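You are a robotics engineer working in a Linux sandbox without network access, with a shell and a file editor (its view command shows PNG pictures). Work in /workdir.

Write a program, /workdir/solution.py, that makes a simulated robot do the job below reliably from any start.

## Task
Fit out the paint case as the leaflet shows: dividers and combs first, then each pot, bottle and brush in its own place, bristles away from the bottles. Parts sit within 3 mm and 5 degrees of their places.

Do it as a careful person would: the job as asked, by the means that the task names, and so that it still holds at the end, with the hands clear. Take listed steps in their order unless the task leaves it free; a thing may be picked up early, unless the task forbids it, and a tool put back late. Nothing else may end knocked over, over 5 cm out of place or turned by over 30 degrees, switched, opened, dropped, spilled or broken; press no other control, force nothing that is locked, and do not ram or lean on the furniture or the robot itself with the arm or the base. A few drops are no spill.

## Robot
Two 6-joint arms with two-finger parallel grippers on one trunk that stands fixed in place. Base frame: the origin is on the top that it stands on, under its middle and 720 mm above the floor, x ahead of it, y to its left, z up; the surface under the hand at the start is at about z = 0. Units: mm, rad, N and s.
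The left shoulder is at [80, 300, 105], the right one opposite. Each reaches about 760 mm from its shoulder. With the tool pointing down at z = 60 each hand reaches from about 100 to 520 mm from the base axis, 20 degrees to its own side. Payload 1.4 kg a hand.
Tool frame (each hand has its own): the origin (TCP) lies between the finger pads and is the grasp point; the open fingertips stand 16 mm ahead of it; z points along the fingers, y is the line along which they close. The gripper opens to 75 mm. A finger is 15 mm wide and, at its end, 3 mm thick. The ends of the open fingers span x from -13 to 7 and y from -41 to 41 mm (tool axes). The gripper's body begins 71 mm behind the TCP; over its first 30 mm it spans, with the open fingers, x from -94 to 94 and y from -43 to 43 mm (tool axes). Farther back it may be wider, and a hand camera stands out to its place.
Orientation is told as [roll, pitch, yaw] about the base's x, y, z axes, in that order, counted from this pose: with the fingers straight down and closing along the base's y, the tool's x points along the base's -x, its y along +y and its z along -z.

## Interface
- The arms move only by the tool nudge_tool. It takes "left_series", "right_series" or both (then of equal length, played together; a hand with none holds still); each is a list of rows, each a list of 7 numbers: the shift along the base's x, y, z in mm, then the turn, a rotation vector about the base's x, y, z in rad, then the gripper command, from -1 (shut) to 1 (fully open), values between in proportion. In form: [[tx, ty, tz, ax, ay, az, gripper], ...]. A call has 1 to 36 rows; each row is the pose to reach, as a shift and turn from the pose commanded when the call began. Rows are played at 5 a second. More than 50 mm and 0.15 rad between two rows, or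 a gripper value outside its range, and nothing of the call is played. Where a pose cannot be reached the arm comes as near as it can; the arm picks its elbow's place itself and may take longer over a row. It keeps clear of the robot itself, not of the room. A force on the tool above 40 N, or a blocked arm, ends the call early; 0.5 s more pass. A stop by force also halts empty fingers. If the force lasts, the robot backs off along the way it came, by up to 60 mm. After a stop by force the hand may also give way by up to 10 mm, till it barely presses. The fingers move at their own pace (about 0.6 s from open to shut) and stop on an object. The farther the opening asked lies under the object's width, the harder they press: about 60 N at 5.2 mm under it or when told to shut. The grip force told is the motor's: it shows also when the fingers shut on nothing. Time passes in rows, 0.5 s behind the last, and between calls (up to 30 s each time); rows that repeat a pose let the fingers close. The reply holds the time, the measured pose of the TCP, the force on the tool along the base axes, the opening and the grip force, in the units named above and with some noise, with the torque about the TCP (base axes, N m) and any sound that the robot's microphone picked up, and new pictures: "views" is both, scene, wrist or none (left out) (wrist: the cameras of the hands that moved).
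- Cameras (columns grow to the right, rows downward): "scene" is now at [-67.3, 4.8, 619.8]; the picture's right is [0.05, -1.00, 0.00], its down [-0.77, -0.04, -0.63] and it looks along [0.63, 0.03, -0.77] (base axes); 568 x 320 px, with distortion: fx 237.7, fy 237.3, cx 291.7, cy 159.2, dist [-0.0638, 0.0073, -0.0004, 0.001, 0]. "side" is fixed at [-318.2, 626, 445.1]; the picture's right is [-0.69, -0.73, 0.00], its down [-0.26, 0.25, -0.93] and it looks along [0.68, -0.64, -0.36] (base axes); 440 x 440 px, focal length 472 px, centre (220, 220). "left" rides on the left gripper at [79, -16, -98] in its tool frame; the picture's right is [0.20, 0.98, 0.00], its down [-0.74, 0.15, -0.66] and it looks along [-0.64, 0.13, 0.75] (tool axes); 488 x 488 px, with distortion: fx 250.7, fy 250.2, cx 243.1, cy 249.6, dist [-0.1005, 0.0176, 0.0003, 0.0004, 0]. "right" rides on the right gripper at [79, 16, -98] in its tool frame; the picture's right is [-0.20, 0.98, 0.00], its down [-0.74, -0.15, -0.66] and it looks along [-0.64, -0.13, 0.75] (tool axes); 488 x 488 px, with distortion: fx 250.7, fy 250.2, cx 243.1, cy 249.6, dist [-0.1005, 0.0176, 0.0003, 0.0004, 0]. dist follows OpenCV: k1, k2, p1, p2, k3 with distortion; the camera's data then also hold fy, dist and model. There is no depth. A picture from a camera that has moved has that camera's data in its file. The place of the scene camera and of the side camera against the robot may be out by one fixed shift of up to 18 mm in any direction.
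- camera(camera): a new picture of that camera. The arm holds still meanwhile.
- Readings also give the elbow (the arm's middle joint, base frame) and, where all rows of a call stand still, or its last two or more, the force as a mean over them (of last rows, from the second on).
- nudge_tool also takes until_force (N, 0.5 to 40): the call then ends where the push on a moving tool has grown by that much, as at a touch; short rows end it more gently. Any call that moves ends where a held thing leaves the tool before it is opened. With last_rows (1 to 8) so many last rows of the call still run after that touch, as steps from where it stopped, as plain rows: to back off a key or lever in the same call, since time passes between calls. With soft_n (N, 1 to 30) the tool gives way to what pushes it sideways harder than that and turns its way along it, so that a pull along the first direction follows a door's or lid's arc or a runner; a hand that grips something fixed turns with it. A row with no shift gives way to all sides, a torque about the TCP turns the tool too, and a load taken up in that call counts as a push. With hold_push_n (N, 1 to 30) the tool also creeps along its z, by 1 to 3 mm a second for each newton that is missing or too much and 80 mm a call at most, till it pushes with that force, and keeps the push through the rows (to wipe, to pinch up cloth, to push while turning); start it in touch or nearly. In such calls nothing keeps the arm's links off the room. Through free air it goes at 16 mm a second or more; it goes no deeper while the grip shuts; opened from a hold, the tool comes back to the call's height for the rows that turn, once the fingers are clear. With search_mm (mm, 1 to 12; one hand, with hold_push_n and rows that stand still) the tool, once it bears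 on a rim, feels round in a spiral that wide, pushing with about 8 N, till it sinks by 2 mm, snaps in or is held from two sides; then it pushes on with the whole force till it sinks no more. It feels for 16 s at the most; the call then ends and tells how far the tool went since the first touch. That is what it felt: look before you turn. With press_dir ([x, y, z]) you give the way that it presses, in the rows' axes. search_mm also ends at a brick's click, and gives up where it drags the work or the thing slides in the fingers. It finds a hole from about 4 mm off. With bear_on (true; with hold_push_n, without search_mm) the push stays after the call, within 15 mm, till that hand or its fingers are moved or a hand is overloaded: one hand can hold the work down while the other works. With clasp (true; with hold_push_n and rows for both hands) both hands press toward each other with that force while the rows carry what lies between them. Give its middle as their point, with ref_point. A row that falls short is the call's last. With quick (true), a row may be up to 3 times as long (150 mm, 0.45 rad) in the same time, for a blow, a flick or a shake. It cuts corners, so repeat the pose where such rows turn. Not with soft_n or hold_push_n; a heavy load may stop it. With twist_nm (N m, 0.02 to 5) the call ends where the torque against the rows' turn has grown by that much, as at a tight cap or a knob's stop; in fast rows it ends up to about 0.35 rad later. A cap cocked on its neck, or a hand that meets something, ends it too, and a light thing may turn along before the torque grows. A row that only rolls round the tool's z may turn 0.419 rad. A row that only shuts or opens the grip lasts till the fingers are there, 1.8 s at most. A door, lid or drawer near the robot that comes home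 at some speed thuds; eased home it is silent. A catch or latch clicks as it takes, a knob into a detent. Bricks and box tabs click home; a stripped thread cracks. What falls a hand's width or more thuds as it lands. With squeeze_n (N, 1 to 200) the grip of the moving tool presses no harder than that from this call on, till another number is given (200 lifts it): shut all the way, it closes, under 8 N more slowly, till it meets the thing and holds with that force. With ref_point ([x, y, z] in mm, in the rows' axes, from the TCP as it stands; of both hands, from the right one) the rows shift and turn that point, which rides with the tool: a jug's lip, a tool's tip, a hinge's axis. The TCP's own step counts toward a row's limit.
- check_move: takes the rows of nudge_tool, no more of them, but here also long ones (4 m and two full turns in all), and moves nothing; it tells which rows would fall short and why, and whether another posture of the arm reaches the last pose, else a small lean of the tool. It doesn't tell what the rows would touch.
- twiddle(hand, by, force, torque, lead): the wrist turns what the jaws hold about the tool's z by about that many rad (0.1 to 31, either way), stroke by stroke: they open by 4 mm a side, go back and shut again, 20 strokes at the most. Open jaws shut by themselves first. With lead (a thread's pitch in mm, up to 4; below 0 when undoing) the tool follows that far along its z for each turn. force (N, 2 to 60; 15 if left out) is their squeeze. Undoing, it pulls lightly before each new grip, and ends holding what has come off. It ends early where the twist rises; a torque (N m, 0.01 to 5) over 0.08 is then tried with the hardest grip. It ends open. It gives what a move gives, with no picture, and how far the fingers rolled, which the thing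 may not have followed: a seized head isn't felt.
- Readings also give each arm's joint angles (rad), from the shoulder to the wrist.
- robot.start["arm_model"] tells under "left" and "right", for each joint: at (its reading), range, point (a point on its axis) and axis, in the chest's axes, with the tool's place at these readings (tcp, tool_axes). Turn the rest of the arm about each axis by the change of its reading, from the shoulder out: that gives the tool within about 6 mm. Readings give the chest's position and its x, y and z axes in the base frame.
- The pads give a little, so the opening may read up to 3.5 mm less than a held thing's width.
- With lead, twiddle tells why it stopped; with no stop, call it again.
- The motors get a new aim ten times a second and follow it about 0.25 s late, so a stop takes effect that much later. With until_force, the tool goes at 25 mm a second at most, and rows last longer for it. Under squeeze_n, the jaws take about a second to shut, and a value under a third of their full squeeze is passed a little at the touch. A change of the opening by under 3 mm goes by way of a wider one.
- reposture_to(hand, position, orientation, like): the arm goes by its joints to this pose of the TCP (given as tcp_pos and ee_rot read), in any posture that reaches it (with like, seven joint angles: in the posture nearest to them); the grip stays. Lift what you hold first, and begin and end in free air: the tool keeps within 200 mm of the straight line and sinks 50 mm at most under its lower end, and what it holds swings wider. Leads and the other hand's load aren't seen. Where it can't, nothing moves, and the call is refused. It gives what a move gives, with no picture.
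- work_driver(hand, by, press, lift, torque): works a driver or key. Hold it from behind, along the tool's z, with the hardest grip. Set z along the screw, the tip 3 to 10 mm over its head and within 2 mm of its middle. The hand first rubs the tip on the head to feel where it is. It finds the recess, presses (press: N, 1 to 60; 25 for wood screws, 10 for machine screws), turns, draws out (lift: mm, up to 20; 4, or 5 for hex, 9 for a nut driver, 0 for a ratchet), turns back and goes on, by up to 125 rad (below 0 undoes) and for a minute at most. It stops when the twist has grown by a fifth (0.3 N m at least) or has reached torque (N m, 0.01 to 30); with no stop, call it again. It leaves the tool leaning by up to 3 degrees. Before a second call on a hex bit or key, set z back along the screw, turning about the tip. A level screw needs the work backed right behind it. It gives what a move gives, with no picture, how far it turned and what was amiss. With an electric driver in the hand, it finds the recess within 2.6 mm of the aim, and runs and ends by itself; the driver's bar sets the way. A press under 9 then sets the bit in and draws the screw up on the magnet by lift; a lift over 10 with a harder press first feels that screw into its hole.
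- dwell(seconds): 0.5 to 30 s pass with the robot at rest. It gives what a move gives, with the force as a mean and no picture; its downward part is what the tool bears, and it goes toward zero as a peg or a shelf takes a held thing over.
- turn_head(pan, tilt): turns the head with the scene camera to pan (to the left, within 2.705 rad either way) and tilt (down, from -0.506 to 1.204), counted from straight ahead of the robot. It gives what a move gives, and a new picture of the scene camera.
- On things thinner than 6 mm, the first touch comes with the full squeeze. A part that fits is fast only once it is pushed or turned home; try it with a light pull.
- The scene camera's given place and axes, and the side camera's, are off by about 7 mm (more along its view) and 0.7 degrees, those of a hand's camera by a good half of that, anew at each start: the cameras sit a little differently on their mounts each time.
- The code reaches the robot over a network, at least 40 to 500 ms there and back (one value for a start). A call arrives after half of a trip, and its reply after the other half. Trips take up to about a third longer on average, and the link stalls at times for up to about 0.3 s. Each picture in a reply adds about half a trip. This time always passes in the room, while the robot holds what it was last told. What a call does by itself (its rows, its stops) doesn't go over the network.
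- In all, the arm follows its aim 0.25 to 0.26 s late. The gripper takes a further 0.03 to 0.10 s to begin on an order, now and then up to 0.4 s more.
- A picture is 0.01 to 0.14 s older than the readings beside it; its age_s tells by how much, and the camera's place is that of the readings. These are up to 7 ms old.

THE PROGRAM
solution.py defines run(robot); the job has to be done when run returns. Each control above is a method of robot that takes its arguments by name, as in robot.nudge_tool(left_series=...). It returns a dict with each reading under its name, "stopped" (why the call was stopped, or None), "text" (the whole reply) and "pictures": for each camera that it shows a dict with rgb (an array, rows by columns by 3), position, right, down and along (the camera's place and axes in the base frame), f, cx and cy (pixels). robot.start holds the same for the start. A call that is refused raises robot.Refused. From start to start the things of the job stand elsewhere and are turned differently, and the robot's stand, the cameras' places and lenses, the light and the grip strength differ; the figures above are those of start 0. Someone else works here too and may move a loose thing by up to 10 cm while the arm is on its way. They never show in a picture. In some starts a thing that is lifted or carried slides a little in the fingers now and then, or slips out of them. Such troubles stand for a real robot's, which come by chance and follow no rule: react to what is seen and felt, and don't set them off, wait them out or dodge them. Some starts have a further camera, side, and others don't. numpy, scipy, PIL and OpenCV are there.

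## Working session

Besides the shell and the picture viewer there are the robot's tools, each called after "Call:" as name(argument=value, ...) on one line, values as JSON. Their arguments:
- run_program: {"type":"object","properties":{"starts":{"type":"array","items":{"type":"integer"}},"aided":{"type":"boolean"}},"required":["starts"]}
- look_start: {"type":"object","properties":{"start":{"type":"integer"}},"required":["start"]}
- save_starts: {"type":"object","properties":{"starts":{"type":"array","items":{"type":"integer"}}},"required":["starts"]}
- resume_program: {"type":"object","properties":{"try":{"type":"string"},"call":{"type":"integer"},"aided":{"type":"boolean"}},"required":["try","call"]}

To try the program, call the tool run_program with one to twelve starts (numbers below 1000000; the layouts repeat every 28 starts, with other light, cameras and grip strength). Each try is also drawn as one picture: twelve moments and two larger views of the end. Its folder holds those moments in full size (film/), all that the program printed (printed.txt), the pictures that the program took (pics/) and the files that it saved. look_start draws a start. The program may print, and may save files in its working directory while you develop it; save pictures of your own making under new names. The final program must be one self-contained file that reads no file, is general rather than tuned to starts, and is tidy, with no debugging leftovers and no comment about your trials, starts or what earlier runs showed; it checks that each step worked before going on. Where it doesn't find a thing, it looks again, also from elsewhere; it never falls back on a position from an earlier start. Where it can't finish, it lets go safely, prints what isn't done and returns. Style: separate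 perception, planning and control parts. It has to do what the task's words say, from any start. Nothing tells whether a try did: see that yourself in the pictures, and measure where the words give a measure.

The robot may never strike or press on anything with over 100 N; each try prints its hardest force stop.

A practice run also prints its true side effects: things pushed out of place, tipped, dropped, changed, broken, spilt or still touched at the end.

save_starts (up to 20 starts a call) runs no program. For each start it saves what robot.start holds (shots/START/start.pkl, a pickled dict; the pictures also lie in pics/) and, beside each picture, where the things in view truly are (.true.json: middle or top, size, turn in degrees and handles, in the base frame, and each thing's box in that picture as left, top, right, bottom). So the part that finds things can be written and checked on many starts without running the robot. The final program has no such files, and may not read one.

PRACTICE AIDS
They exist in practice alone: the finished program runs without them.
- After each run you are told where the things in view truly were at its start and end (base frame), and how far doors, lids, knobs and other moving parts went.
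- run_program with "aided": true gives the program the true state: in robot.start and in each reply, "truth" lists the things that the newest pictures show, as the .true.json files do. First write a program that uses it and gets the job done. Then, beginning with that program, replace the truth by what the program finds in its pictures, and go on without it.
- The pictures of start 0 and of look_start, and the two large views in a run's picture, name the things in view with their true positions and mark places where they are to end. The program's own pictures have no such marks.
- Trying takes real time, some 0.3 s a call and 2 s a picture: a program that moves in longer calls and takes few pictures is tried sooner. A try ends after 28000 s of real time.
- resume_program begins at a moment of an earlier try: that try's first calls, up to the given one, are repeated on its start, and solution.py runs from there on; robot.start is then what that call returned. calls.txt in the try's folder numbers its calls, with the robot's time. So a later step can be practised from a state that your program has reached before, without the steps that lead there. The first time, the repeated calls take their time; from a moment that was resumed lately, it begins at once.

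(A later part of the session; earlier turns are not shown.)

```bash
cd /workdir && cat src/50* src/55* src/60*
```

```text
# =============================================================================
# Perception: where a hand and its camera truly are
# =============================================================================

# The outline of a finger as the hand's camera sees it: (x, y outward from the pad, z).
FINGER_OUTLINE = np.array([[(6.4, 2.4, 15.3), (6.1, 3.65, 10), (6.2, 7.4, -11.6), (6.3, 20.2, -42)],
                           [(-3.9, 0, 15.3), (-10.8, 0, 10), (-25.2, 0, -11.6), (-42.6, 0, -42)]])


def finger_edges(opening):
    """Points and directions of both fingers' outlines, running so that the dark finger is on one side."""
    points, directions = [], []
    for side in (-1, 1):
        outer, inner = (FINGER_OUTLINE + opening / 2 * Y) * (1, side, 1)
        line = np.vstack([outer[::-1], inner])[::-side]
        for a, b in zip(line, line[1:]):
            points.append(spread(a, b, 2.0))
            directions.append(np.tile(unit(b - a), (len(points[-1]), 1)))
    return np.vstack(points), np.vstack(directions)


def fit_mount(pictures, opening, hand):
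    """The camera's pose in the tool frame, from the fingers in pictures taken at one opening."""
    nominal = CAMERA_MOUNT[hand]
    view = View(dict(pictures[0], rgb=np.mean([picture["rgb"] for picture in pictures], 0)), nominal)
    points, directions = finger_edges(opening)
    doubt, basis = np.array([4, 4, 5, 0.004, 0.004, 0.004]), frame(nominal[:3, 3])
    results = []
    for shift in grid((-4, 0, 4), (-4, 0, 4), (-6, 0, 6)):
        motion = np.r_[nominal[:3, :3] @ shift, 0, 0, 0]
        for reach in (9, 6, 4, 3, 2, 2):
            moved = twist(motion, basis[:3, 3])
            rates, offsets, weights = edge_step(view, apply(moved, points), directions @ moved[:3, :3].T,
                                                reach, basis, rising=True)
            motion = motion + robust_step(rates, offsets, 3 * weights, motion, doubt, reach)
        results.append((np.mean(weights * np.exp(-(offsets / 0.7) ** 2)), motion))
    return inverse(twist(max(results, key=lambda result: result[0])[1], basis[:3, 3])) @ nominal


class Calibration:
    """Turns an arm's joint readings into true poses. It is learnt from views of the case."""

    def __init__(self, hand):
        self.hand, self.mount = hand, CAMERA_MOUNT[hand]
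        self.base, self.offsets, self.flange = np.eye(4), np.zeros(6), np.eye(4)

    def tool(self, q):
        return self.base @ forward(q + self.offsets, self.hand) @ self.flange

    def joints(self, tool):
        """The readings at which the tool truly has this pose, or None."""
        q = joint_angles(inverse(self.base) @ tool @ inverse(self.flange), self.hand)
        return None if q is None else q - self.offsets

    def learn(self, sightings, case, doubt):
        """Fits sightings (joints, the case in the camera's frame). Gives the case's pose and the misfits."""
        def misfits(values):
            self.offsets, self.flange = values[:6], twist(values[6:12])
            zeroing = difference(forward(HOME + self.offsets, self.hand), forward(HOME, self.hand))[:3]
            self.base = frame(zeroing + values[12:15])
            moved = case @ planar(*values[15:])
            return np.array([difference(self.tool(q), moved @ inverse(self.mount @ seen)) * (1, 1, 1, 200, 200, 200)
                             for q, seen in sightings])

        doubts = np.r_[[0.01] * 3, [0.04] * 3, [1.0] * 3, [0.007] * 3, [3.0] * 3, doubt]
        fitted = least_squares(lambda values: np.r_[misfits(values * doubts).ravel(), values], np.zeros(18),
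                               loss="soft_l1", f_scale=2.0, diff_step=1e-3, max_nfev=25).x * doubts
        return case @ planar(*fitted[15:]), np.abs(misfits(fitted)).max(1)


# =============================================================================
# Perception: what stands where
# =============================================================================

AREA = ((-20, 620), (-650, 900))
SAME = np.eye(4)
ANY_BRUSH = brush_shape()


def convincing(sighting):
    """Whether a sighting from a hand's camera can be acted on."""
    return sighting.edges > 0.55 and sighting.score > 1.1


class World:
    """All that is known of the things."""

    def __init__(self):
        self.case, self.leaflet = Thing("case", CASE), Thing("leaflet", LEAFLET_ROOM)
        self.stand, self.rack = Thing("stand", STAND, 2), Thing("divider rack", RACK, 2)
        self.brush_rack = Thing("brush rack", BRUSH_RACK)
        self.parts, self.decoys = leaflet_parts(), []
        self.things = [self.case, self.leaflet, self.rack, self.stand, self.brush_rack, *self.parts]
        for kind, holder, slots, height in (("long", self.stand, [0], 5), ("short", self.rack, RACK_SLOTS, 5),
                                            ("brush", self.brush_rack, BRUSH_SLOTS, 20)):
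            for part, y in zip(self.of_kind(kind), slots):
                part.holder, part.seat = holder, planar(0, y, 0, height)

    def of_kind(self, kind):
        return [part for part in self.parts if part.kind == kind]

    def contents(self, holder):
        return [part for part in self.parts if part.holder is holder]

    def assembly(self, thing, without=None):
        """The shape of a thing with all that it holds. The order of the brushes on their rack is left open."""
        members = [(ANY_BRUSH if thing is self.brush_rack else part.shape, part.seat)
                   for part in self.contents(thing) if part is not without]
        return Group([(thing.shape, SAME), *members]) if members else thing.shape

    def solids(self, without=()):
        return [(thing.shape, thing.pose) for thing in self.things if thing.known and thing not in without]

    def standing(self):
        return [thing for thing in self.things if thing.holder is None]

    def survey(self, view, close=False):
        """Looks for the things that aren't known, in a picture from the head or a close one from a hand."""
        for shape, pose in () if close else self.decoys:
            view.cover(shape, pose)
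        for thing in self.things:
            if thing.known:
                view.cover(LEAFLET if thing is self.leaflet else thing.shape, thing.pose)
        later = {"bottle": 1, "comb": 2}
        for thing in sorted(self.missing(), key=lambda thing: later.get(thing.kind, 0)):
            if thing is self.leaflet and not self.case.known:
                continue
            if thing is self.leaflet:
                shape = LEAFLET
                sighting = best_of([locate(view, shape, self.case.pose @ planar(135, y), (20, 30, 3, 0.003, 0.02, 0.06))
                                    for y in (0, -60)])
            else:
                shape = self.assembly(thing)
                sighting = hunt(view, shape, 0, thing.turns, AREA)
            if sighting.edges > 0.7 and sighting.score > 1.45 if close else sighting.score > 1.15:
                note("found", thing.name, sighting.pose[:3, 3], sighting.edges, sighting.score)
                self.stand_up(thing, sighting.pose)
                view.cover(shape, sighting.pose)

    def stand_up(self, thing, pose):
        """Notes a thing as standing on the table; of a rack's two turns, the one that faces away from the robot."""
        pose = levelled(pose, 0)
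        thing.put(pose @ planar(0, 0, np.pi) if thing is self.rack and pose[0, 0] < 0 else pose)

    def sort_brushes(self, view):
        """Tells by their colours where the brushes lie on their rack, and which way round."""
        rack, brushes = self.brush_rack, self.contents(self.brush_rack)
        flip = twist(np.array([0, 0, 0, 0, 0, np.pi]), BRUSH_RACK.middle)
        jitter = RANDOM.normal(size=(100, 6)) * (3, 1, 1, 0, 0, 0.01)

        def merit(brush, seat):
            pattern = Pattern(view, brush.shape, rack.pose @ seat)
            return sum(pattern.score(jitter, 0)).max() if pattern.enough else 0.0

        options = {(brush, y): max(((merit(brush, seat), seat) for seat in (planar(0, y, 0, 20), flip @ planar(0, -y, 0, 20))),
                                   key=lambda option: option[0]) for brush in brushes for y in BRUSH_SLOTS}
        order = max(itertools.permutations(BRUSH_SLOTS, len(brushes)),
                    key=lambda slots: sum(options[pair][0] for pair in zip(brushes, slots)))
        for brush, y in zip(brushes, order):
            brush.seat = options[brush, y][1]
        note("brushes", order, np.array([[options[b, y][0] for y in BRUSH_SLOTS] for b in brushes]).ravel(), [b.seat[0, 0] for b in brushes])

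    def free_places(self, part):
        taken = [other.place for other in self.contents(self.case) if other is not part]
        return [place for place in part.places if all(norm((place - other)[:3, 3]) > 1 for other in taken)]

    def missing(self):
        return [thing for thing in self.standing() if not thing.known]

    def correct(self, case):
        """Moves all that stands on the table along with a better pose of the case."""
        change = case @ inverse(self.case.pose)
        change = frame(apply(change, self.case.pose[:3, 3]) - self.case.pose[:3, 3])
        for thing in self.standing():
            if thing.known:
                thing.put(change @ thing.pose)
        self.case.put(case)


# =============================================================================
# Planning: room to move
# =============================================================================

AMPLE = 40.0
FINGER_BULK = {side: shape.cloud(6) for side, shape in FINGERS.items()}
PALM_BULK = PALM.cloud(18)
TUCKED = np.array([0, 0.05, 1.55, 1.4, np.pi / 2, 0])
RESTING = TUCKED - 1.2 * np.eye(6)[0]
PARKED = np.array([-2.2, 0.5, 1.15, 1.4, np.pi / 2, 0])


class Room:
    """Tells how far an arm, with its load, keeps from everything else."""

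    def __init__(self, world, arm, opening, load=None, seat=None, without=()):
        self.arm = arm
        other = arm.other
        solids = [*world.solids([load, *without]), (TRUNK, SAME), (WALL, SAME), (SHOULDER[arm.hand], SAME),
                  (SHOULDER_ROOM[other.hand], SAME), (arm_shape(other.q, other.hand), SAME)]
        self.solids = [(shape, inverse(pose), apply(pose, shape.middle), shape is SHOULDER[arm.hand])
                       for shape, pose in solids]
        camera = CAMERA_MOUNT[arm.hand][:3, 3]
        bracket = np.linspace(camera + (3, 0, -3), (0, 0, -110), 4)
        plain = [points + side * opening / 2 * Y for side, points in FINGER_BULK.items()] + [PALM_BULK]
        if load:
            plain.append(apply(seat, load.bulk))
        self.points = np.vstack([bracket, *plain])
        self.radii = np.r_[[20.0] * len(bracket), np.zeros(len(self.points) - len(bracket))]

    def at(self, q):
        joints = chain(q, self.arm.hand)[1]
        links = np.vstack([np.linspace(joints[2], joints[3], 5), joints[4]])
        points = np.vstack([apply(self.arm.calibration.tool(q), self.points), links])
        radii = np.r_[self.radii, [42.0] * len(links)]
        least = min(AMPLE, (points[:, 2] - radii).min())
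        for shape, back, middle, own in self.solids:
            near = norm(points - middle) - radii < shape.radius + least
            near[-len(links):] &= not own
            if near.any():
                least = min(least, (shape.distance(apply(back, points[near])) - radii[near]).min())
        return least

    def along(self, postures):
        return min(self.at(q) for q in postures)


def steps_between(a, b, hand, shift, turn):
    """Postures from a (left out) to b, no farther apart at the tool than shift and turn."""
    poses = [forward(q, hand) for q in np.linspace(a, b, 7)]
    motions = np.array([difference(*pair) for pair in zip(poses, poses[1:])])
    count = int(6 * max(norm(motions[:, :3]).max() / shift, norm(motions[:, 3:]).max() / turn)) + 1
    return list(np.linspace(a, b, count + 1)[1:])


def plan_route(room, goal):
    """Postures that lead from where the arm is to the goal: the shortest way that is clear, or else None."""
    start, hand, shoulder = room.arm.q, room.arm.hand, np.eye(6)[1]
    routes = [[start, goal]]
    for lift in (0.12, 0.25, 0.4):
        routes.append([start, start - lift * shoulder, goal - lift * shoulder, goal])
    for lift in (0.12, 0.25, 0.4):
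        tucks = [np.r_[q[0], TUCKED[1:]] - lift * shoulder for q in (start, goal)]
        routes.append([start, start - lift * shoulder, *tucks, goal - lift * shoulder, goal])
    ends = np.array([room.at(start), room.at(goal)])
    end_points = np.array([forward(q, hand)[:3, 3] for q in (start, goal)])
    shortfalls = []
    for route in routes:
        postures = [q for a, b in zip(route, route[1:]) for q in steps_between(a, b, hand, 20, 0.08)]
        wanted = [min(25, (ends + 0.15 * norm(end_points - forward(q, hand)[:3, 3])).min() - 2) for q in postures]
        shortfalls.append(max(want - room.at(q) for want, q in zip(wanted, postures)))
        if shortfalls[-1] <= 0:
            break
    return routes[int(np.argmin(shortfalls))][1:] if min(shortfalls) < 12 else None


# =============================================================================
# Planning: viewpoints, grips and stances
# =============================================================================

LEANS = (0.15, 0.0, 0.3, 0.45, 0.6, -0.2)
LOOK_BACK = 60.0
HOVER = 30.0
FINGER_GAP = 7.0
LIFT = 25.0
RELAY_COST = 3.0
Transfer = collections.namedtuple("Transfer", "cost arm grip source target relay")
NO_TRANSFER = Transfer(np.inf, None, None, None, None, False)


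def strain(q):
    """How awkward a posture is; infinite where it is out of reach."""
    margin = joint_margin(q)
    if margin < 0.06:
        return np.inf
    return 10 * max(0.0, 0.3 - margin) ** 2 + 0.1 * abs(q[5]) + 0.2 * abs(q[4] - np.pi / 2) + 2 * max(0.0, q[0] - 1.2)


def backed_off(tool, distance):
    return tool @ frame(-distance * Z)


def viewpoints(world, arm, points, count, distance):
    """Differing postures, well clear of everything, in which the hand's camera sees the points from about so far."""
    room, mount = Room(world, arm, FULL_OPENING), arm.calibration.mount
    base, middle = arm.base * (1, 1, 0), points.mean(0)
    azimuth, span = np.arctan2(*(middle - base)[1::-1]), norm(middle - base)
    gripper, found = gripper_shape(FULL_OPENING), []
    for _ in range(900):
        radius = np.clip(span + RANDOM.uniform(-170, 30), 230, 520)
        position = base + radius * circle(1, azimuth + RANDOM.normal() * 0.2)[0] + RANDOM.uniform(125, 230) * Z
        tool = hand_pose(position, np.arctan2(*(middle - position)[1::-1]) + RANDOM.normal() * 0.5,
                         RANDOM.uniform(-0.1, 0.7), RANDOM.normal() * 0.2)
        q = arm.calibration.joints(tool)
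        if joint_margin(q) > 0.12:
            local = apply(inverse(tool @ mount), points)
            seen = (np.abs(local[:, :2]) < 0.9 * local[:, 2:]).all(1)
            seen &= ~gripper.hides(mount[:3, 3], apply(inverse(tool), points), 3.0)
            found.append((seen.mean() * min(1.0, distance / norm(local).mean()), q))
    chosen = []
    while found and len(chosen) < count:
        merits = [merit * min([0.7] + [norm(q - other) for other in chosen]) for merit, q in found]
        q = found.pop(int(np.argmax(merits)))[1]
        if room.at(q) > 30:
            chosen.append(q)
    return chosen


def grips_of(part):
    """The ways to grip a part: their costs, and the tool's pose in the part's frame."""
    return [(cost + 2 * (lean - LEANS[0]) ** 2, hand_pose(point, yaw, lean))
            for point, cost in part.grips.items() for yaw in (0, np.pi)[:2 - part.round] for lean in LEANS]


def best_stance(room, part, course, grip):
    """The cost and the best turn of a course of a part, which is gripped or let go at the course's first pose."""
    costs = []
    for symmetry in part.symmetries:
        tools = [pose @ symmetry @ grip for pose in course]
        if strain(room.arm.calibration.joints(tools[0])) < np.inf:
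            postures = [room.arm.calibration.joints(tool) for tool in (backed_off(tools[0], LOOK_BACK), *tools)]
            cost = max(map(strain, postures)) + sum(norm(postures[1] - snag) < 0.25 for snag in room.arm.snags)
            costs.append((cost, course[0] @ symmetry, postures))
    best = (np.inf, None)
    for cost, pose, postures in sorted(costs, key=lambda row: row[0]):
        if cost >= best[0]:
            break
        clear = room.along([*postures, *np.linspace(postures[0], postures[1], 5)[2:4]])
        cost += np.inf if clear < 0.2 else 0.04 * max(0.0, 8 - clear) ** 2
        best = min(best, (cost, pose), key=lambda row: row[0])
    return best


class MovePlanner:
    """Chooses the arm, the grip and the stances that bring a part to its place, or to a spot on the way."""

    def __init__(self, world, arms, part):
        self.world, self.part = world, part
        self.rooms = {arm: Room(world, arm, part.width + 2 * FINGER_GAP, without=[part]) for arm in arms}
        self.ways = sorted(((cost, arm, grip) for arm in arms for cost, grip in grips_of(part)), key=lambda way: way[0])

    def standing(self, arm, grip, pose):
        return best_stance(self.rooms[arm], self.part, [pose, raised(pose, LIFT)], grip)

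    def fitting(self, arm, grip):
        part, case = self.part, self.world.case.pose
        entry = way_in(part, part.place, side_of(arm, case @ part.place))[0].poses[0]
        return best_stance(self.rooms[arm], part, [case @ pose for pose in (part.place, entry, over(part, part.place))], grip)

    def direct(self):
        best = NO_TRANSFER
        for cost, arm, grip in self.ways:
            taking, source = self.standing(arm, grip, self.part.pose) if cost < best.cost else (np.inf, None)
            if cost + taking < best.cost:
                leaving, target = self.fitting(arm, grip)
                if cost + taking + leaving < best.cost:
                    best = Transfer(cost + taking + leaving, arm, grip, source, target, False)
        return best

    def relay(self):
        """A transfer to a free spot on the table from which the part can be fitted."""
        part = self.part
        ways = [way for way in self.ways if apply(way[2], FINGER_BULK[1])[:, 2].min() + part.rest > 0.3]

        def fittest(stance):
            rated = [(cost + own, arm, grip, pose) for cost, arm, grip in ways for own, pose in [stance(arm, grip)]]
            return sorted((way for way in rated if way[0] < np.inf), key=lambda way: way[0])[:5]

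        def rough(spot, cost, arm, grip, _):
            facing = planar(*spot[:2, 3], np.arctan2(*(spot[:3, 3] - arm.base)[1::-1])) if part.round else spot
            return cost + min(strain(arm.calibration.joints(raised(facing @ turn @ grip, 50))) for turn in turns)

        givers, takers = fittest(lambda arm, grip: self.standing(arm, grip, part.pose)), fittest(self.fitting)
        if not givers or not takers:
            return NO_TRANSFER
        turns = part.symmetries[:2 if part.turns == 2 else 1]
        spots = sorted(free_spots(self.world, part, 150),
                       key=lambda spot: sum(min(rough(spot, *way) for way in group) for group in (givers, takers)))
        best = NO_TRANSFER
        for spot in spots[:6]:
            onward = min(cost + self.standing(arm, grip, spot)[0] for cost, arm, grip, _ in takers)
            for cost, arm, grip, source in givers:
                leaving, target = self.standing(arm, grip, spot) if cost + onward < best.cost else (np.inf, None)
                if cost + leaving + onward < best.cost:
                    best = Transfer(cost + leaving + onward, arm, grip, source, target, True)
        return best

    def best(self):
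        direct = self.direct()
        relay = NO_TRANSFER if direct.cost < RELAY_COST + 1 else self.relay()
        return relay if relay.cost + RELAY_COST < direct.cost else direct


def free_spots(world, part, count):
    """Poses on the table in which the part would stand well clear of all else."""
    solids = [(shape, inverse(pose)) for shape, pose in [*world.solids([part]), (TRUNK, SAME)]]
    spots = []
    for x, y, yaw in RANDOM.uniform((120, -330, -np.pi), (500, 480, np.pi), (8 * count, 3)):
        pose = planar(x, y, yaw, part.rest)
        bulk = apply(pose, part.bulk[::max(1, len(part.bulk) // 30)])
        if len(spots) < count and all(shape.distance(apply(back, bulk)).min() > 35 for shape, back in solids):
            spots.append(pose)
    return spots


def turned(thing, poses):
    return [pose @ symmetry for pose in poses for symmetry in thing.symmetries]


# =============================================================================
# Planning: the way into a place
# =============================================================================

# A step leads a part through poses in the case. It has worked once the part's point at mark is no more than
# slack too high. Until then it is begun anew, moved aside by each of the shifts.
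Step = collections.namedtuple("Step", "poses mark slack shifts")


def side_of(arm, pose):
    return 1 if arm.base[1] > pose[1, 3] else -1


def over(part, place):
    return raised(place, part.mouth - place[2, 3] + HOVER)


def way_in(part, place, side):
    """The steps that lead a part well into its place; the first is in free air.

    A tight part goes in tipped, so that one edge finds the slot and the slope draws the rest after it.
    It is tipped towards the arm, whose side of the place is given. A soft arm that bears on something
    drifts outward, so the outer corner leads.
    """
    axes = levelled(place, 0) if part.kind == "bottle" else planar(*place[:2, 3])
    corner = {"long": (-2.5, 139 * side, 0), "short": (33.5, 2.5 * side, 0), "comb": (48, 6 * side, 0),
              "bottle": (16, 0, 0)}.get(part.kind, (0, 0, 0))
    foot = raised(axes, place[2, 3])

    def about_corner(motion):
        return foot @ twist(np.array(motion, float), corner) @ inverse(foot)

    def at(height, x=0.0, y=0.0, tip_x=0.0, tip_y=0.0, yaw=0.0):
        """The corner so high above the mouth and so far aside; tips lower the +x end and the arm's side."""
        return about_corner((x, side * y, part.mouth + height - place[2, 3], -side * tip_y, tip_x, side * yaw)) @ place

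    def step(*poses, mark=corner, slack=3.0, shifts=()):
        return Step(poses, apply(inverse(place) @ foot, mark), slack, shifts)

    def either_way(*motions):
        return [about_corner(size * sign * np.array(motion)) for size in (2, 4) for motion in motions for sign in (1, -1)]

    along_x, along_y = (1, 0, 0, 0, 0, 0), (0, 1, 0, 0, 0, 0)
    if part.kind == "long":
        far = (-2.5, -139 * side, 0)
        return [step(at(3, 1.2, -2.2, -0.2, 0.045)),
                step(at(-6, 1.2, -2.2, -0.2, 0.045), slack=3.5, shifts=either_way(along_x)),
                step(at(-5, 0, 1.5, -0.16, 0.025), at(-5, 0, 1.5, -0.16, -0.01, 0.005), at(-8, 0, 1, -0.06, -0.01),
                     mark=far, slack=6, shifts=either_way((0, 0, 0, 0, 0, 1 / 250))),
                step(at(-16), mark=far, slack=6)]
    if part.kind == "short":
        return [step(at(3, -2.2, -1.2, 0, 0.18)),
                step(at(-7.5, -2.2, -1.2, 0, 0.14), slack=4.2, shifts=either_way(along_y, along_x)),
                step(at(-10, -1), at(-14, 1.5), at(-24, 1), slack=4, shifts=either_way(along_x))]
    if part.kind == "comb":
        return [step(at(3, -2.5, -1.2, 0.045, 0.12)),
                step(at(-6.5, -2.5, -1.2, 0.045, 0.12), slack=4, shifts=either_way(along_y, along_x)),
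                step(at(-6.5, 2, 0, 0.045, 0.06), at(-8.5, 1.5), mark=(-48, 0, 0), slack=5,
                     shifts=either_way(along_x, (0, 0, 0, 0, 0, 0.01)))]
    if part.kind == "bottle":
        return [step(at(3, -1.5, 0, 0.1)),
                step(at(-3, -1.5, 0, 0.1), at(-11, 0.5, 0, 0.06), slack=5, shifts=either_way(along_x, along_y))]
    if part.kind == "pot":
        return [step(at(4)), step(at(-11), slack=5, shifts=either_way(along_y, along_x))]
    return [step(at(4)), step(at(-6), slack=3.5, shifts=either_way(along_x))]
```

```bash
cd /workdir && cat src/70*
```

```text
# =============================================================================
# Control: one arm
# =============================================================================

class Trouble(Exception):
    """A step didn't work out."""


def camera_pose(picture):
    u, _, v = np.linalg.svd(np.array([picture["right"], picture["down"], picture["along"]]).T)
    return frame(picture["position"], u @ v)


SHAKE = np.array([12, 28, 24, 20, 20, 16]) / 1000
FADING = (1, -0.85, 0.7, -0.55, 0.4, -0.2, 0)


class Arm:
    """Moves by joint angles. Its joints are soft springs with friction.

    A fading shake frees them from the friction, and an aim beyond a contact gives a known force.
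    """

    known = True

    def __init__(self, robot, hand):
        self.robot, self.hand, self.other = robot, hand, None
        self.calibration, self.base = Calibration(hand), apply(MIRROR[hand], ARM_BASE)
        self.read(robot.start)
        self.aim, self.opening = self.q, FULL_OPENING
        self.sag = np.zeros(6)  # aim less reading, in free air and without friction
        self.snags = []  # postures in which something went wrong

    def read(self, reply):
        turn = Rotation.from_euler("xyz", reply[f"{self.hand}_ee_rot"]).as_matrix() @ POINTING_DOWN
        self.q = joint_angles(frame(reply[f"{self.hand}_tcp_pos"], turn), self.hand)
        if self.q is None:
            self.q = np.delete(reply[f"{self.hand}_joint angles"], 2)
        self.width = reply[f"{self.hand}_width"]

    @property
    def pose(self):
        return self.calibration.tool(self.q)

    def joints(self, tool):
        q = self.calibration.joints(tool)
        if joint_margin(q) < 0.01:
            raise Trouble(f"the {self.hand} arm can't reach")
        return q

    def play(self, aims):
        while len(aims):
            here = forward(self.aim, self.hand)
            motions = np.array([difference(here, forward(q, self.hand)) for q in aims[:36]])
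            count = min(len(motions), 1 + np.argmax(np.r_[norm(motions[:, 3:]), np.inf] > 1.2))
            rows = np.c_[motions[:count], np.full(count, 2 * self.opening / FULL_OPENING - 1)]
            reply = self.robot.nudge_tool(**{f"{self.hand}_series": rows.tolist()})
            self.read(reply)
            self.aim, aims = aims[count - 1], aims[count:]
            if reply["stopped"] or "out of reach" in reply["text"]:
                self.aim = self.q + self.sag
                raise Trouble(f"the {self.hand} arm was stopped: {reply['stopped'] or 'out of reach'}")

    def swing(self, aim):
        """A shake of all the joints that moves the fingertips as little as can be."""
        swings = grid(*[(-1, 1)] * 6) * SHAKE
        return swings[np.argmin(norm(swings @ jacobian(aim, self.hand, 25 * Z)[:3].T))]

    def travel(self, route):
        """Goes through postures in free air."""
        corners = [self.aim, *(q + self.sag for q in route)]
        aims = [q for a, b in zip(corners, corners[1:]) for q in steps_between(a, b, self.hand, 44, 0.135)]
        aims = np.array([self.aim, *aims, aims[-1], aims[-1]])
        self.play([*(aims[:-2] + 2 * aims[1:-1] + aims[2:]) / 4])
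        if np.abs(route[-1] - self.q).max() > 0.06:
            self.aim = self.q + self.sag
            raise Trouble(f"the {self.hand} arm fell short")

    def line(self, tools, pace):
        """Aims that lead straight through poses, by pace mm a row."""
        corners = [forward(q, self.hand) for q in (self.aim, *(self.joints(tool) + self.sag for tool in tools))]
        aims = []
        for start, end in zip(corners, corners[1:]):
            motion = difference(start, end)
            count = int(max(norm(motion[:3]), 80 * norm(motion[3:])) / pace) + 1
            aims += [joint_angles(between(start, end, (k + 1) / count), self.hand) for k in range(count)]
        if any(q is None for q in aims):
            raise Trouble(f"the {self.hand} arm can't reach")
        return np.array(aims)

    def glide(self, *tools, pace=10.0, shake=False):
        """Goes straight through poses, with each aim ahead of its joint by the friction."""
        aims = self.line(tools, pace)
        leads = JOINT_PLAY * np.clip(np.diff(aims, axis=0, prepend=[self.aim]) / 0.003, -1, 1)
        ending = aims[-1] + np.outer(FADING, self.swing(aims[-1])) if shake else aims[-1:] + leads[-1]
        self.play([*(aims + leads), *ending])

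    def settle(self, *tools, within=1.0):
        """Brings the tool closely to a pose in free air, by way of others."""
        for _ in range(3):
            self.glide(*tools, shake=True)
            tools, miss = tools[-1:], norm(difference(tools[-1], self.pose) * (1, 1, 0.5, 50, 50, 50))
            if miss > 10:
                raise Trouble(f"something is in the {self.hand} hand's way")
            self.sag = self.sag + 0.7 * (self.aim - self.q - self.sag)
            if miss < within:
                break

    def work(self, *tools, pace=4.0, strength=0.7):
        """Goes straight through poses while shaking gently, so that a part in touch slides and doesn't jam."""
        aims = self.line(tools, pace)
        aims = np.vstack([aims, np.tile(aims[-1], (len(FADING) - 1, 1))])
        shares = np.r_[(-1.0) ** np.arange(len(aims) - len(FADING), 0, -1), FADING]
        self.play(aims + strength * np.outer(shares, self.swing(aims[-1])))

    def lower(self, tool):
        """Goes down to a pose, and beyond it till something bears the load. Gives the height above the pose."""
        for depth in (2, 5, 8):
            self.work(raised(tool, -depth))
            height = self.pose[2, 3] - tool[2, 3]
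            if height > 1.3 - depth:
                break
        return height

    def open_to(self, opening):
        self.opening = opening
        self.play([self.aim] * 2)

    def picture(self):
        reply = self.robot.camera(camera=self.hand)
        return reply["pictures"][self.hand]

    def look(self):
        return View(self.picture(), self.pose @ self.calibration.mount, [(gripper_shape(self.width), self.pose)])
```

```bash
cd /workdir && cat src/80*; cat dev/hooks.py dev/build.sh dev/e1.py dev/sub.py
```

```text
# =============================================================================
# The job
# =============================================================================

ROUGHLY = (10, 10, 3, 0.01, 0.01, 0.08)
NEARLY = (4, 4, 3, 0.012, 0.012, 0.02)
FLAT_HELD = (2.5, 0.3, 0.03, 0.003, 0.0003, 0.006)
ROUND_HELD = (3, 0.3, 3, 0.003, 0.0003, 0.006)
LOOSELY_HELD = (4, 0.3, 4, 0.005, 0.06, 0.006)
IN_PLACE = (2, 2, 3, 0.03, 0.03, 0.02)
IN_SLOT = (2.5, 1, 1, 0.03, 0.01, 0.02)
ATTEMPTS = 4


def nearest(poses, pose):
    return min(poses, key=lambda other: norm(difference(other, pose) * (1, 1, 1, 100, 100, 100)))


class Job:
    def __init__(self, robot):
        self.robot, self.world = robot, World()
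        self.arms = [Arm(robot, hand) for hand in HANDS]
        self.arms[0].other, self.arms[1].other = self.arms[::-1]
        self.overseen = set()

    # ---- getting about

    def load_of(self, arm):
        return next(iter(self.world.contents(arm)), None)

    def move(self, arm, q):
        load = self.load_of(arm)
        route = plan_route(Room(self.world, arm, arm.opening, load, load and load.seat), q)
        if route is None:
            raise Trouble(f"there is no clear way for the {arm.hand} arm")
        arm.travel(route)

    def make_way_for(self, arm):
        if arm.other.q[0] > RESTING[0] + 0.1:
            self.move(arm.other, RESTING)

    def withdraw(self, arm):
        """Takes a hand, with what it still holds, up and out of the work."""
        load = self.load_of(arm)
        if load and arm.width < load.width - 3.6:
            load.holder = load.seat = load = None
        if load:
            height = RIM + 15 - apply(load.pose, load.bulk)[:, 2].min()
            if height > 0:
                arm.work(raised(arm.pose, height), pace=6)
        elif arm.pose[2, 3] < 100:
            arm.open_to(max(arm.opening, arm.width + 10))
            arm.glide(backed_off(arm.pose, LOOK_BACK))

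    # ---- getting to know the table and the arms

    def survey(self):
        """Looks for the missing things with the head's camera, with the arms out of its sight."""
        for arm in self.arms:
            if self.world.case.known:
                self.move(arm, PARKED)
            else:
                arm.travel([np.r_[q, TUCKED[1:]] for q in (arm.q[0], -1.6)] + [PARKED])
        for pan, tilt in ((0, 1.0), (0.5, 0.95), (-0.5, 0.95)):
            if self.world.missing():
                picture = self.robot.turn_head(pan=pan, tilt=tilt)["pictures"]["scene"]
                view = View(picture, camera_pose(picture))
                for shape in (TRUNK, *(arm_shape(arm.q, arm.hand) for arm in self.arms)):
                    view.cover(shape, SAME)
                self.world.survey(view)

    def views_of(self, points, count, distance=220):
        """Views of some points from well above, from a free hand."""
        arms = [arm for arm in self.arms if not self.load_of(arm)]
        arm = min(arms, key=lambda arm: abs(norm(points.mean(0) - arm.base) - 300))
        self.make_way_for(arm)
        arm.opening = FULL_OPENING
        for q in viewpoints(self.world, arm, points, count, distance):
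            self.move(arm, q)
            yield arm.look()

    def sweep(self):
        """Looks for the missing things with the hands' cameras, patch by patch."""
        for y in (100, 300, 500, 700, -100, -300, -500):
            for x in (170, 400):
                if self.world.missing():
                    for view in self.views_of(grid(*(np.linspace(*about(middle, 200), 4) for middle in (x, y)), [10]), 1):
                        self.world.survey(view, close=True)

    def calibrate(self, arm, doubt):
        world, case = self.world, self.world.case
        self.make_way_for(arm)
        for _ in range(3):
            shots, sightings = [], []
            for q in viewpoints(world, arm, apply(case.pose, CASE.edge_points[::20]), 6, 230):
                self.move(arm, q)
                shots.append((arm.q, arm.picture()))
            arm.calibration.mount = mount = fit_mount([picture for _, picture in shots], FULL_OPENING, arm.hand)
            for q, picture in shots:
                tool = arm.calibration.tool(q)
                view = View(picture, tool @ mount, [(gripper_shape(FULL_OPENING), tool)])
                sighting = locate(view, CASE, case.pose, (20, 20, 15, 0.05, 0.05, 0.05))
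                if sighting.edges > 0.7:
                    sightings.append((q, inverse(view.pose) @ sighting.pose))
            if len(sightings) >= 4:
                pose, misfits = arm.calibration.learn(sightings, case.pose, doubt)
                note("calibrated", arm.hand, len(sightings), misfits, arm.calibration.offsets * 57, difference(case.pose, pose)[[0, 1, 5]])
                if misfits.max() < 5:
                    return world.correct(pose)
            arm.calibration, doubt = Calibration(arm.hand), (15, 15, 0.02)
            case.seat = None
            self.survey()
            if not case.known:
                break
        raise Trouble(f"the {arm.hand} hand's camera doesn't find the case")

    def prepare(self):
        self.survey()
        if not self.world.case.known:
            self.sweep()
        if not self.world.case.known:
            raise Trouble("the case is nowhere to be seen")
        first, second = self.arms if self.world.case.pose[1, 3] > 0 else self.arms[::-1]
        self.calibrate(second, (15, 15, 0.02))
        self.calibrate(first, (2, 2, 0.005))
        self.sweep()

    # ---- looking

    def sight(self, view, thing, doubt, widely=False):
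        """Finds a thing that stands on the table, with what it holds, in a view from a hand."""
        world = self.world
        shape, fixed = world.assembly(thing), view.blinds
        twins = [other for other in world.parts if other.shape is thing.shape and other is not thing and other.known]
        view.blinds = fixed + world.solids([thing, *world.contents(thing), world.leaflet])
        sighting = locate(view, shape, levelled(thing.pose, 0), doubt)
        if widely or not convincing(sighting):
            for twin in twins:
                view.cover(twin.shape, twin.pose)
            area = [about(middle, 300) for middle in thing.pose[:2, 3]]
            sighting = best_of([sighting, hunt(view, shape, 0, thing.turns, area)])
        view.blinds = fixed
        if convincing(sighting):
            thing.put(nearest(turned(thing, [sighting.pose]), thing.pose))
        return convincing(sighting)

    def sight_held_by(self, view, part, doubt):
        """Finds a part in its holder."""
        fixed, holder = view.blinds, part.holder
        view.blinds = fixed + [(self.world.assembly(holder, part), holder.pose)]
        sighting = locate(view, part.shape, part.pose, doubt)
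        view.blinds = fixed
        if convincing(sighting):
            part.put(sighting.pose, holder)
        return convincing(sighting)

    def sight_in_hand(self, view, part):
        """Finds the part between the fingers. Unless it has clearly slid, what the picture tells poorly is kept."""
        doubts = (ROUND_HELD if part.round else FLAT_HELD, LOOSELY_HELD)
        firm, loose = (locate(view, part.shape, part.pose, doubt) for doubt in doubts)
        slid = loose.score > firm.score + 0.1 and (
            firm is NOTHING or norm(difference(firm.pose, loose.pose) * (0, 0, 1, 50, 50, 50)) > 3.5)
        sighting = loose if slid else firm
        if sighting.edges > 0.5:
            part.put(sighting.pose, part.holder)
        return sighting.edges > 0.5

    def look_over(self, thing):
        """Looks from well above for a thing near where it was."""
        corners = np.vstack(self.world.assembly(thing).corner_sets)
        for view in self.views_of(apply(thing.pose, corners[thinned(len(corners), 40)]), 3):
            if self.sight(view, thing, ROUGHLY, widely=True):
                if thing is self.world.brush_rack:
                    self.world.sort_brushes(view)
                self.overseen.add(thing)
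                return True
        return False

    def find(self, thing):
        """Looks for a thing near where it was, and then all over the table."""
        if thing.known and self.look_over(thing):
            return
        if thing.known:
            self.world.decoys.append((self.world.assembly(thing), thing.pose))
        thing.seat = None
        self.survey()
        self.sweep()
        if not (thing.known and self.look_over(thing)):
            raise Trouble(f"the {thing.name} is nowhere to be seen")

    # ---- picking up

    def face(self, part):
        """Brings a hand before the part and sees it from there. Gives the plan for its move."""
        world = self.world
        for _ in range(4):
            base = part.holder or part
            if not base.known or base in (world.rack, world.brush_rack) and base not in self.overseen:
                self.find(base)
            plan = MovePlanner(world, self.arms, part).best()
            note("plan", part.name, plan.arm and plan.arm.hand, plan.cost, plan.relay, plan.arm and difference(SAME, plan.grip @ frame(rotation=POINTING_DOWN)))
            if plan.arm is None:
                raise Trouble(f"the {part.name} is out of reach")
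            arm = plan.arm
            self.make_way_for(arm)
            arm.opening = part.width + 2 * FINGER_GAP
            self.move(arm, arm.joints(backed_off(plan.source @ plan.grip, LOOK_BACK)))
            view = arm.look()
            if not self.sight(view, base, ROUGHLY):
                self.find(base)
            elif part.holder and not self.sight_held_by(view, part, IN_SLOT):
                part.holder = part.seat = None
            else:
                source = nearest(turned(part, [part.pose]), plan.source)
                if norm(difference(source, plan.source) * (1, 1, 1, 50, 50, 50)) < 14:
                    return plan._replace(source=source)
        raise Trouble(f"the {part.name} can't be made out")

    def pick(self, part):
        plan = self.face(part)
        arm, tool = plan.arm, plan.source @ plan.grip
        if apply(tool, FINGER_BULK[1])[:, 2].min() - apply(part.pose, part.bulk)[:, 2].min() < 2.5 and not part.holder:
            arm.settle(backed_off(tool, 45), raised(tool, 6), within=2.0)
            arm.lower(tool)
        else:
            arm.settle(backed_off(tool, 45), tool, within=2.0)
        note("at grip", difference(tool, arm.pose) * DEG)
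        arm.open_to(0)
        note("width", arm.width, difference(tool, arm.pose) * DEG)
        if not -3.6 < arm.width - part.width < 2:
            raise Trouble(f"the {part.name} wasn't gripped")
        seat = inverse(arm.pose) @ plan.source
        part.holder, part.seat = arm, frame(seat[:3, 3] - (apply(seat, plan.grip[:3, 3]) @ Y) * Y, plan.grip[:3, :3].T)
        arm.glide(raised(arm.pose, LIFT))
        return plan

    def let_go(self, part, pose, holder):
        arm = part.holder
        arm.open_to(part.width + 2 * 5)
        part.put(pose, holder)
        arm.glide(backed_off(arm.pose, LOOK_BACK), pace=12)

    def set_down(self, part, pose):
        """Stands a held part on the table."""
        arm = part.holder
        self.move(arm, arm.joints(raised(pose @ inverse(part.seat), LIFT)))
        self.sight_in_hand(arm.look(), part)
        tool = pose @ inverse(part.seat)
        arm.settle(raised(tool, 8), within=3)
        arm.lower(tool)
        self.let_go(part, levelled(part.pose, part.rest), None)

    # ---- fitting

    def holding(self, part, pose):
        """The tool's pose that gives the held part a pose in the case."""
        return self.world.case.pose @ pose @ inverse(part.seat)

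    def line_up(self, part):
        """Holds the part over its place, and sees both in one picture."""
        arm, case = part.holder, self.world.case
        for _ in range(3):
            expected = self.holding(part, over(part, part.place))
            self.move(arm, arm.joints(expected))
            view = arm.look()
            if not self.sight_in_hand(view, part):
                raise Trouble(f"the {part.name} isn't in the hand")
            view.blinds.append((part.shape, part.pose))
            if not self.sight(view, case, ROUGHLY):
                raise Trouble("the case isn't there")
            if norm(difference(expected, self.holding(part, over(part, part.place)))[:3]) < 10:
                return

    def insert(self, part):
        arm, case = part.holder, self.world.case
        first, *steps = way_in(part, part.place, side_of(arm, case.pose @ part.place))
        start, aside = first.poses[0], SAME
        arm.settle(self.holding(part, raised(start, 10)), self.holding(part, start), within=1.3)
        note("  over", apply(inverse(case.pose) @ part.pose, first.mark) - apply(start, first.mark))
        for step in steps:
            goal = step.poses[-1]
            for shift in (SAME, *step.shifts):
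                poses = step.poses if shift is SAME else (start, *step.poses)
                arm.work(*(self.holding(part, shift @ aside @ pose) for pose in poses))
                miss = apply(inverse(case.pose) @ part.pose, step.mark) - apply(goal, step.mark)
                note("  step", [s is step for s in steps].index(True), miss, "slack", step.slack, difference(case.pose @ goal, part.pose)[3:] * 57)
                if miss[2] < step.slack:
                    start, aside = goal, between(SAME, shift, 0.6) @ aside
                    break
            else:
                raise Trouble(f"the {part.name} doesn't go in")
        height = arm.lower(self.holding(part, aside @ part.place))
        note("  home", height, difference(case.pose @ part.place, part.pose) * DEG)
        if height > 6:
            raise Trouble(f"the {part.name} sticks")

    def inspect(self, arm, part):
        """Looks at a fitted part from aside, and notes whether it sits in its place."""
        world, case = self.world, self.world.case
        room, aside = Room(world, arm, arm.opening), np.sign(CAMERA_MOUNT[arm.hand][1, 3])
        for shift in (45 * aside, -75 * aside):
            q = arm.calibration.joints(arm.pose @ frame((0, shift, -10)))
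            if strain(q) < np.inf and room.at(q) > 12:
                self.move(arm, q)
                break
        view = arm.look()
        if not self.sight(view, case, NEARLY) or not self.sight_held_by(view, part, IN_PLACE):
            note("inspected", part.name, "unseen")
            part.fitted = True
            return
        error = difference(part.place, part.seat)
        note("inspected", part.name, error * DEG)
        if norm(error[:3]) > 2.6:
            raise Trouble(f"the {part.name} isn't in its place")
        part.seat, part.fitted = part.place, True

    def attempt(self, part):
        """One try at fitting a part, from wherever it is."""
        world = self.world
        while part.holder not in self.arms:
            part.place = nearest(world.free_places(part), part.place) if part.holder is world.case else world.free_places(part)[0]
            plan = self.pick(part)
            if plan.relay:
                self.set_down(part, plan.target)
            else:
                part.place = nearest(turned(part, [part.place]), inverse(world.case.pose) @ plan.target)
        arm = part.holder
        self.line_up(part)
        checkpoint("lined up " + part.name)
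        self.insert(part)
        self.let_go(part, world.case.pose @ part.place, world.case)
        self.inspect(arm, part)

    def fit(self, part):
        for count in range(ATTEMPTS):
            try:
                for arm in self.arms if count else ():
                    arm.snags.append(arm.q)
                    self.withdraw(arm)
                self.attempt(part)
                break
            except Trouble as trouble:
                print(f"{part.name}: {trouble}")
                note("TROUBLE", part.name, trouble)
        for arm in self.arms:
            arm.snags.clear()


# ---------------------------------------------------------------- development hooks
import pickle, time, traceback, os
np.set_printoptions(precision=2, suppress=True, linewidth=220)
LOGF = open('log.txt', 'w') if not globals().get('OFFLINE') else None
CALLS = [0]; REPLIES = []; T0 = time.time(); JOB = [None]
DEG = np.array([1, 1, 1, 57.3, 57.3, 57.3])
def note(*a):
    print(CALLS[0], *['%.2f' % x if isinstance(x, float) else x for x in a], file=LOGF, flush=True)
class Spy:
    def __init__(s, robot): s._r = robot; s.start = robot.start; s.Refused = robot.Refused; s._keep('start', {}, robot.start)
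    def _keep(s, name, kw, r):
        r = dict(r); r['pictures'] = {k: {a: b for a, b in p.items() if a != 'rgb'} for k, p in r.get('pictures', {}).items()}
        REPLIES.append((CALLS[0], name, kw, r))
    def __getattr__(s, name):
        def call(**kw):
            t = time.time(); r = getattr(s._r, name)(**kw); CALLS[0] += 1; r['wall'] = time.time() - t; s._keep(name, kw, r)
            if r.get('stopped') or 'out of reach' in r['text'] or 'sound' in r['text'].lower(): note('!!', name, r.get('stopped'), [l for l in r['text'].split('\n') if 'reach' in l or 'sound' in l.lower()])
            return r
        return call
def state_of(job):
    ident = lambda h: None if h is None else getattr(h, 'name', None) or h.hand
    plain = lambda o, skip: {k: v for k, v in vars(o).items() if k not in skip}
    return dict(call=CALLS[0], overseen=[t.name for t in job.overseen], things={t.name: (ident(t.holder), plain(t, ('holder', 'shape', 'symmetries', 'bulk', 'places', 'grips', 'mouth', 'width', 'kind', 'round', 'rest', 'turns'))) for t in job.world.things},
                arms={a.hand: (plain(a, ('robot', 'other', 'calibration')), dict(vars(a.calibration))) for a in job.arms})
def checkpoint(tag=''):
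    pickle.dump(state_of(JOB[0]), open('state_%d.pkl' % CALLS[0], 'wb')); note('checkpoint', tag, 'wall %.0f' % (time.time() - T0))
def restore(job, st):
    if isinstance(st, str): st = pickle.load(open(st, 'rb'))
    by = {t.name: t for t in job.world.things} | {a.hand: a for a in job.arms}
    for n, (h, v) in st['things'].items():
        if n in by: vars(by[n]).update(v); by[n].holder = by.get(h)
    for h, (v, c) in st['arms'].items(): vars(by[h]).update(v); vars(by[h].calibration).update(c)
    for p in job.world.parts:
        if p.place is None: p.place = p.places[0]
    CALLS[0] = st['call']; job.overseen = {by[n] for n in st.get('overseen', ())}
LOOKS = []
_look = Arm.look
def look(self, *a, **k):
    v = _look(self, *a, **k); LOOKS.append(pickle.loads(pickle.dumps((CALLS[0], self.hand, state_of(JOB[0]))))); return v
Arm.look = look
FITS = []
_locate = locate
def locate(view, shape, pose, doubt):
    t = time.process_time(); s = _locate(view, shape, pose, doubt)
    if view.size[0] == view.size[1]:
        names = [t.name for t in JOB[0].world.things if t.shape is (shape.members[0][0] if isinstance(shape, Group) else shape)]
        note('  locate', names[:1], 'none' if s.pose is None else 'e%.2f c%.2f s%.2f sh%.2f' % (s.edges, s.colour, s.score, s.shown),
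             '' if s.pose is None else difference(np.eye(4), inverse(pose) @ s.pose) * DEG, '%.1fs' % (time.process_time() - t))
    if s.pose is not None: FITS.append((CALLS[0], s.score, view.project(apply(s.pose, visible_edges(view, shape, s.pose)[0])).astype(np.float32)))
    return s
def dump():
    pickle.dump(dict(replies=REPLIES, looks=LOOKS, fits=FITS), open('log.pkl', 'wb'))
def begin(robot, state=None):
    job = JOB[0] = Job(Spy(robot))
    if state: restore(job, '/workdir/runs/' + state)
    return job
#!/bin/bash
# dev/build.sh [experiment file]
cd /workdir
if [ -z "$1" ]; then cat src/*.py > solution.py; else cat src/*.py dev/hooks.py "$1" > solution.py; fi
python -c "compile(open('/workdir/solution.py').read(),'s','exec')" && wc -l solution.py
def run(robot):
    job = begin(robot, '018_start0/state_174.pkl')
    w = job.world
    for p in w.parts[6:8]: p.seat[2, 3] = 5; p.place[2, 3] = 5
    for p in w.parts[8:]: p.place = p.places[0]
    try:
        for part in w.parts[16:]:
            job.fit(part); checkpoint('done ' + part.name)
            if not part.fitted: break
    except Exception: traceback.print_exc()
    dump(); print('calls', CALLS[0], 'wall %.0f' % (time.time() - T0))
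def sub(p,a,b):
    import glob
    p=glob.glob('/workdir/src/'+p+'*')[0]
    s=open(p).read(); assert s.count(a)==1,(p,a,s.count(a)); open(p,'w').write(s.replace(a,b))
def cut(p,a,b,new):
    "replace from the start of a up to the start of b"
    import glob
    p=glob.glob('/workdir/src/'+p+'*')[0]
    s=open(p).read(); assert s.count(a)==1,(p,a,s.count(a)); i=s.index(a); j=len(s) if b is None else s.index(b,i+1); open(p,'w').write(s[:i]+new+s[j:])
```

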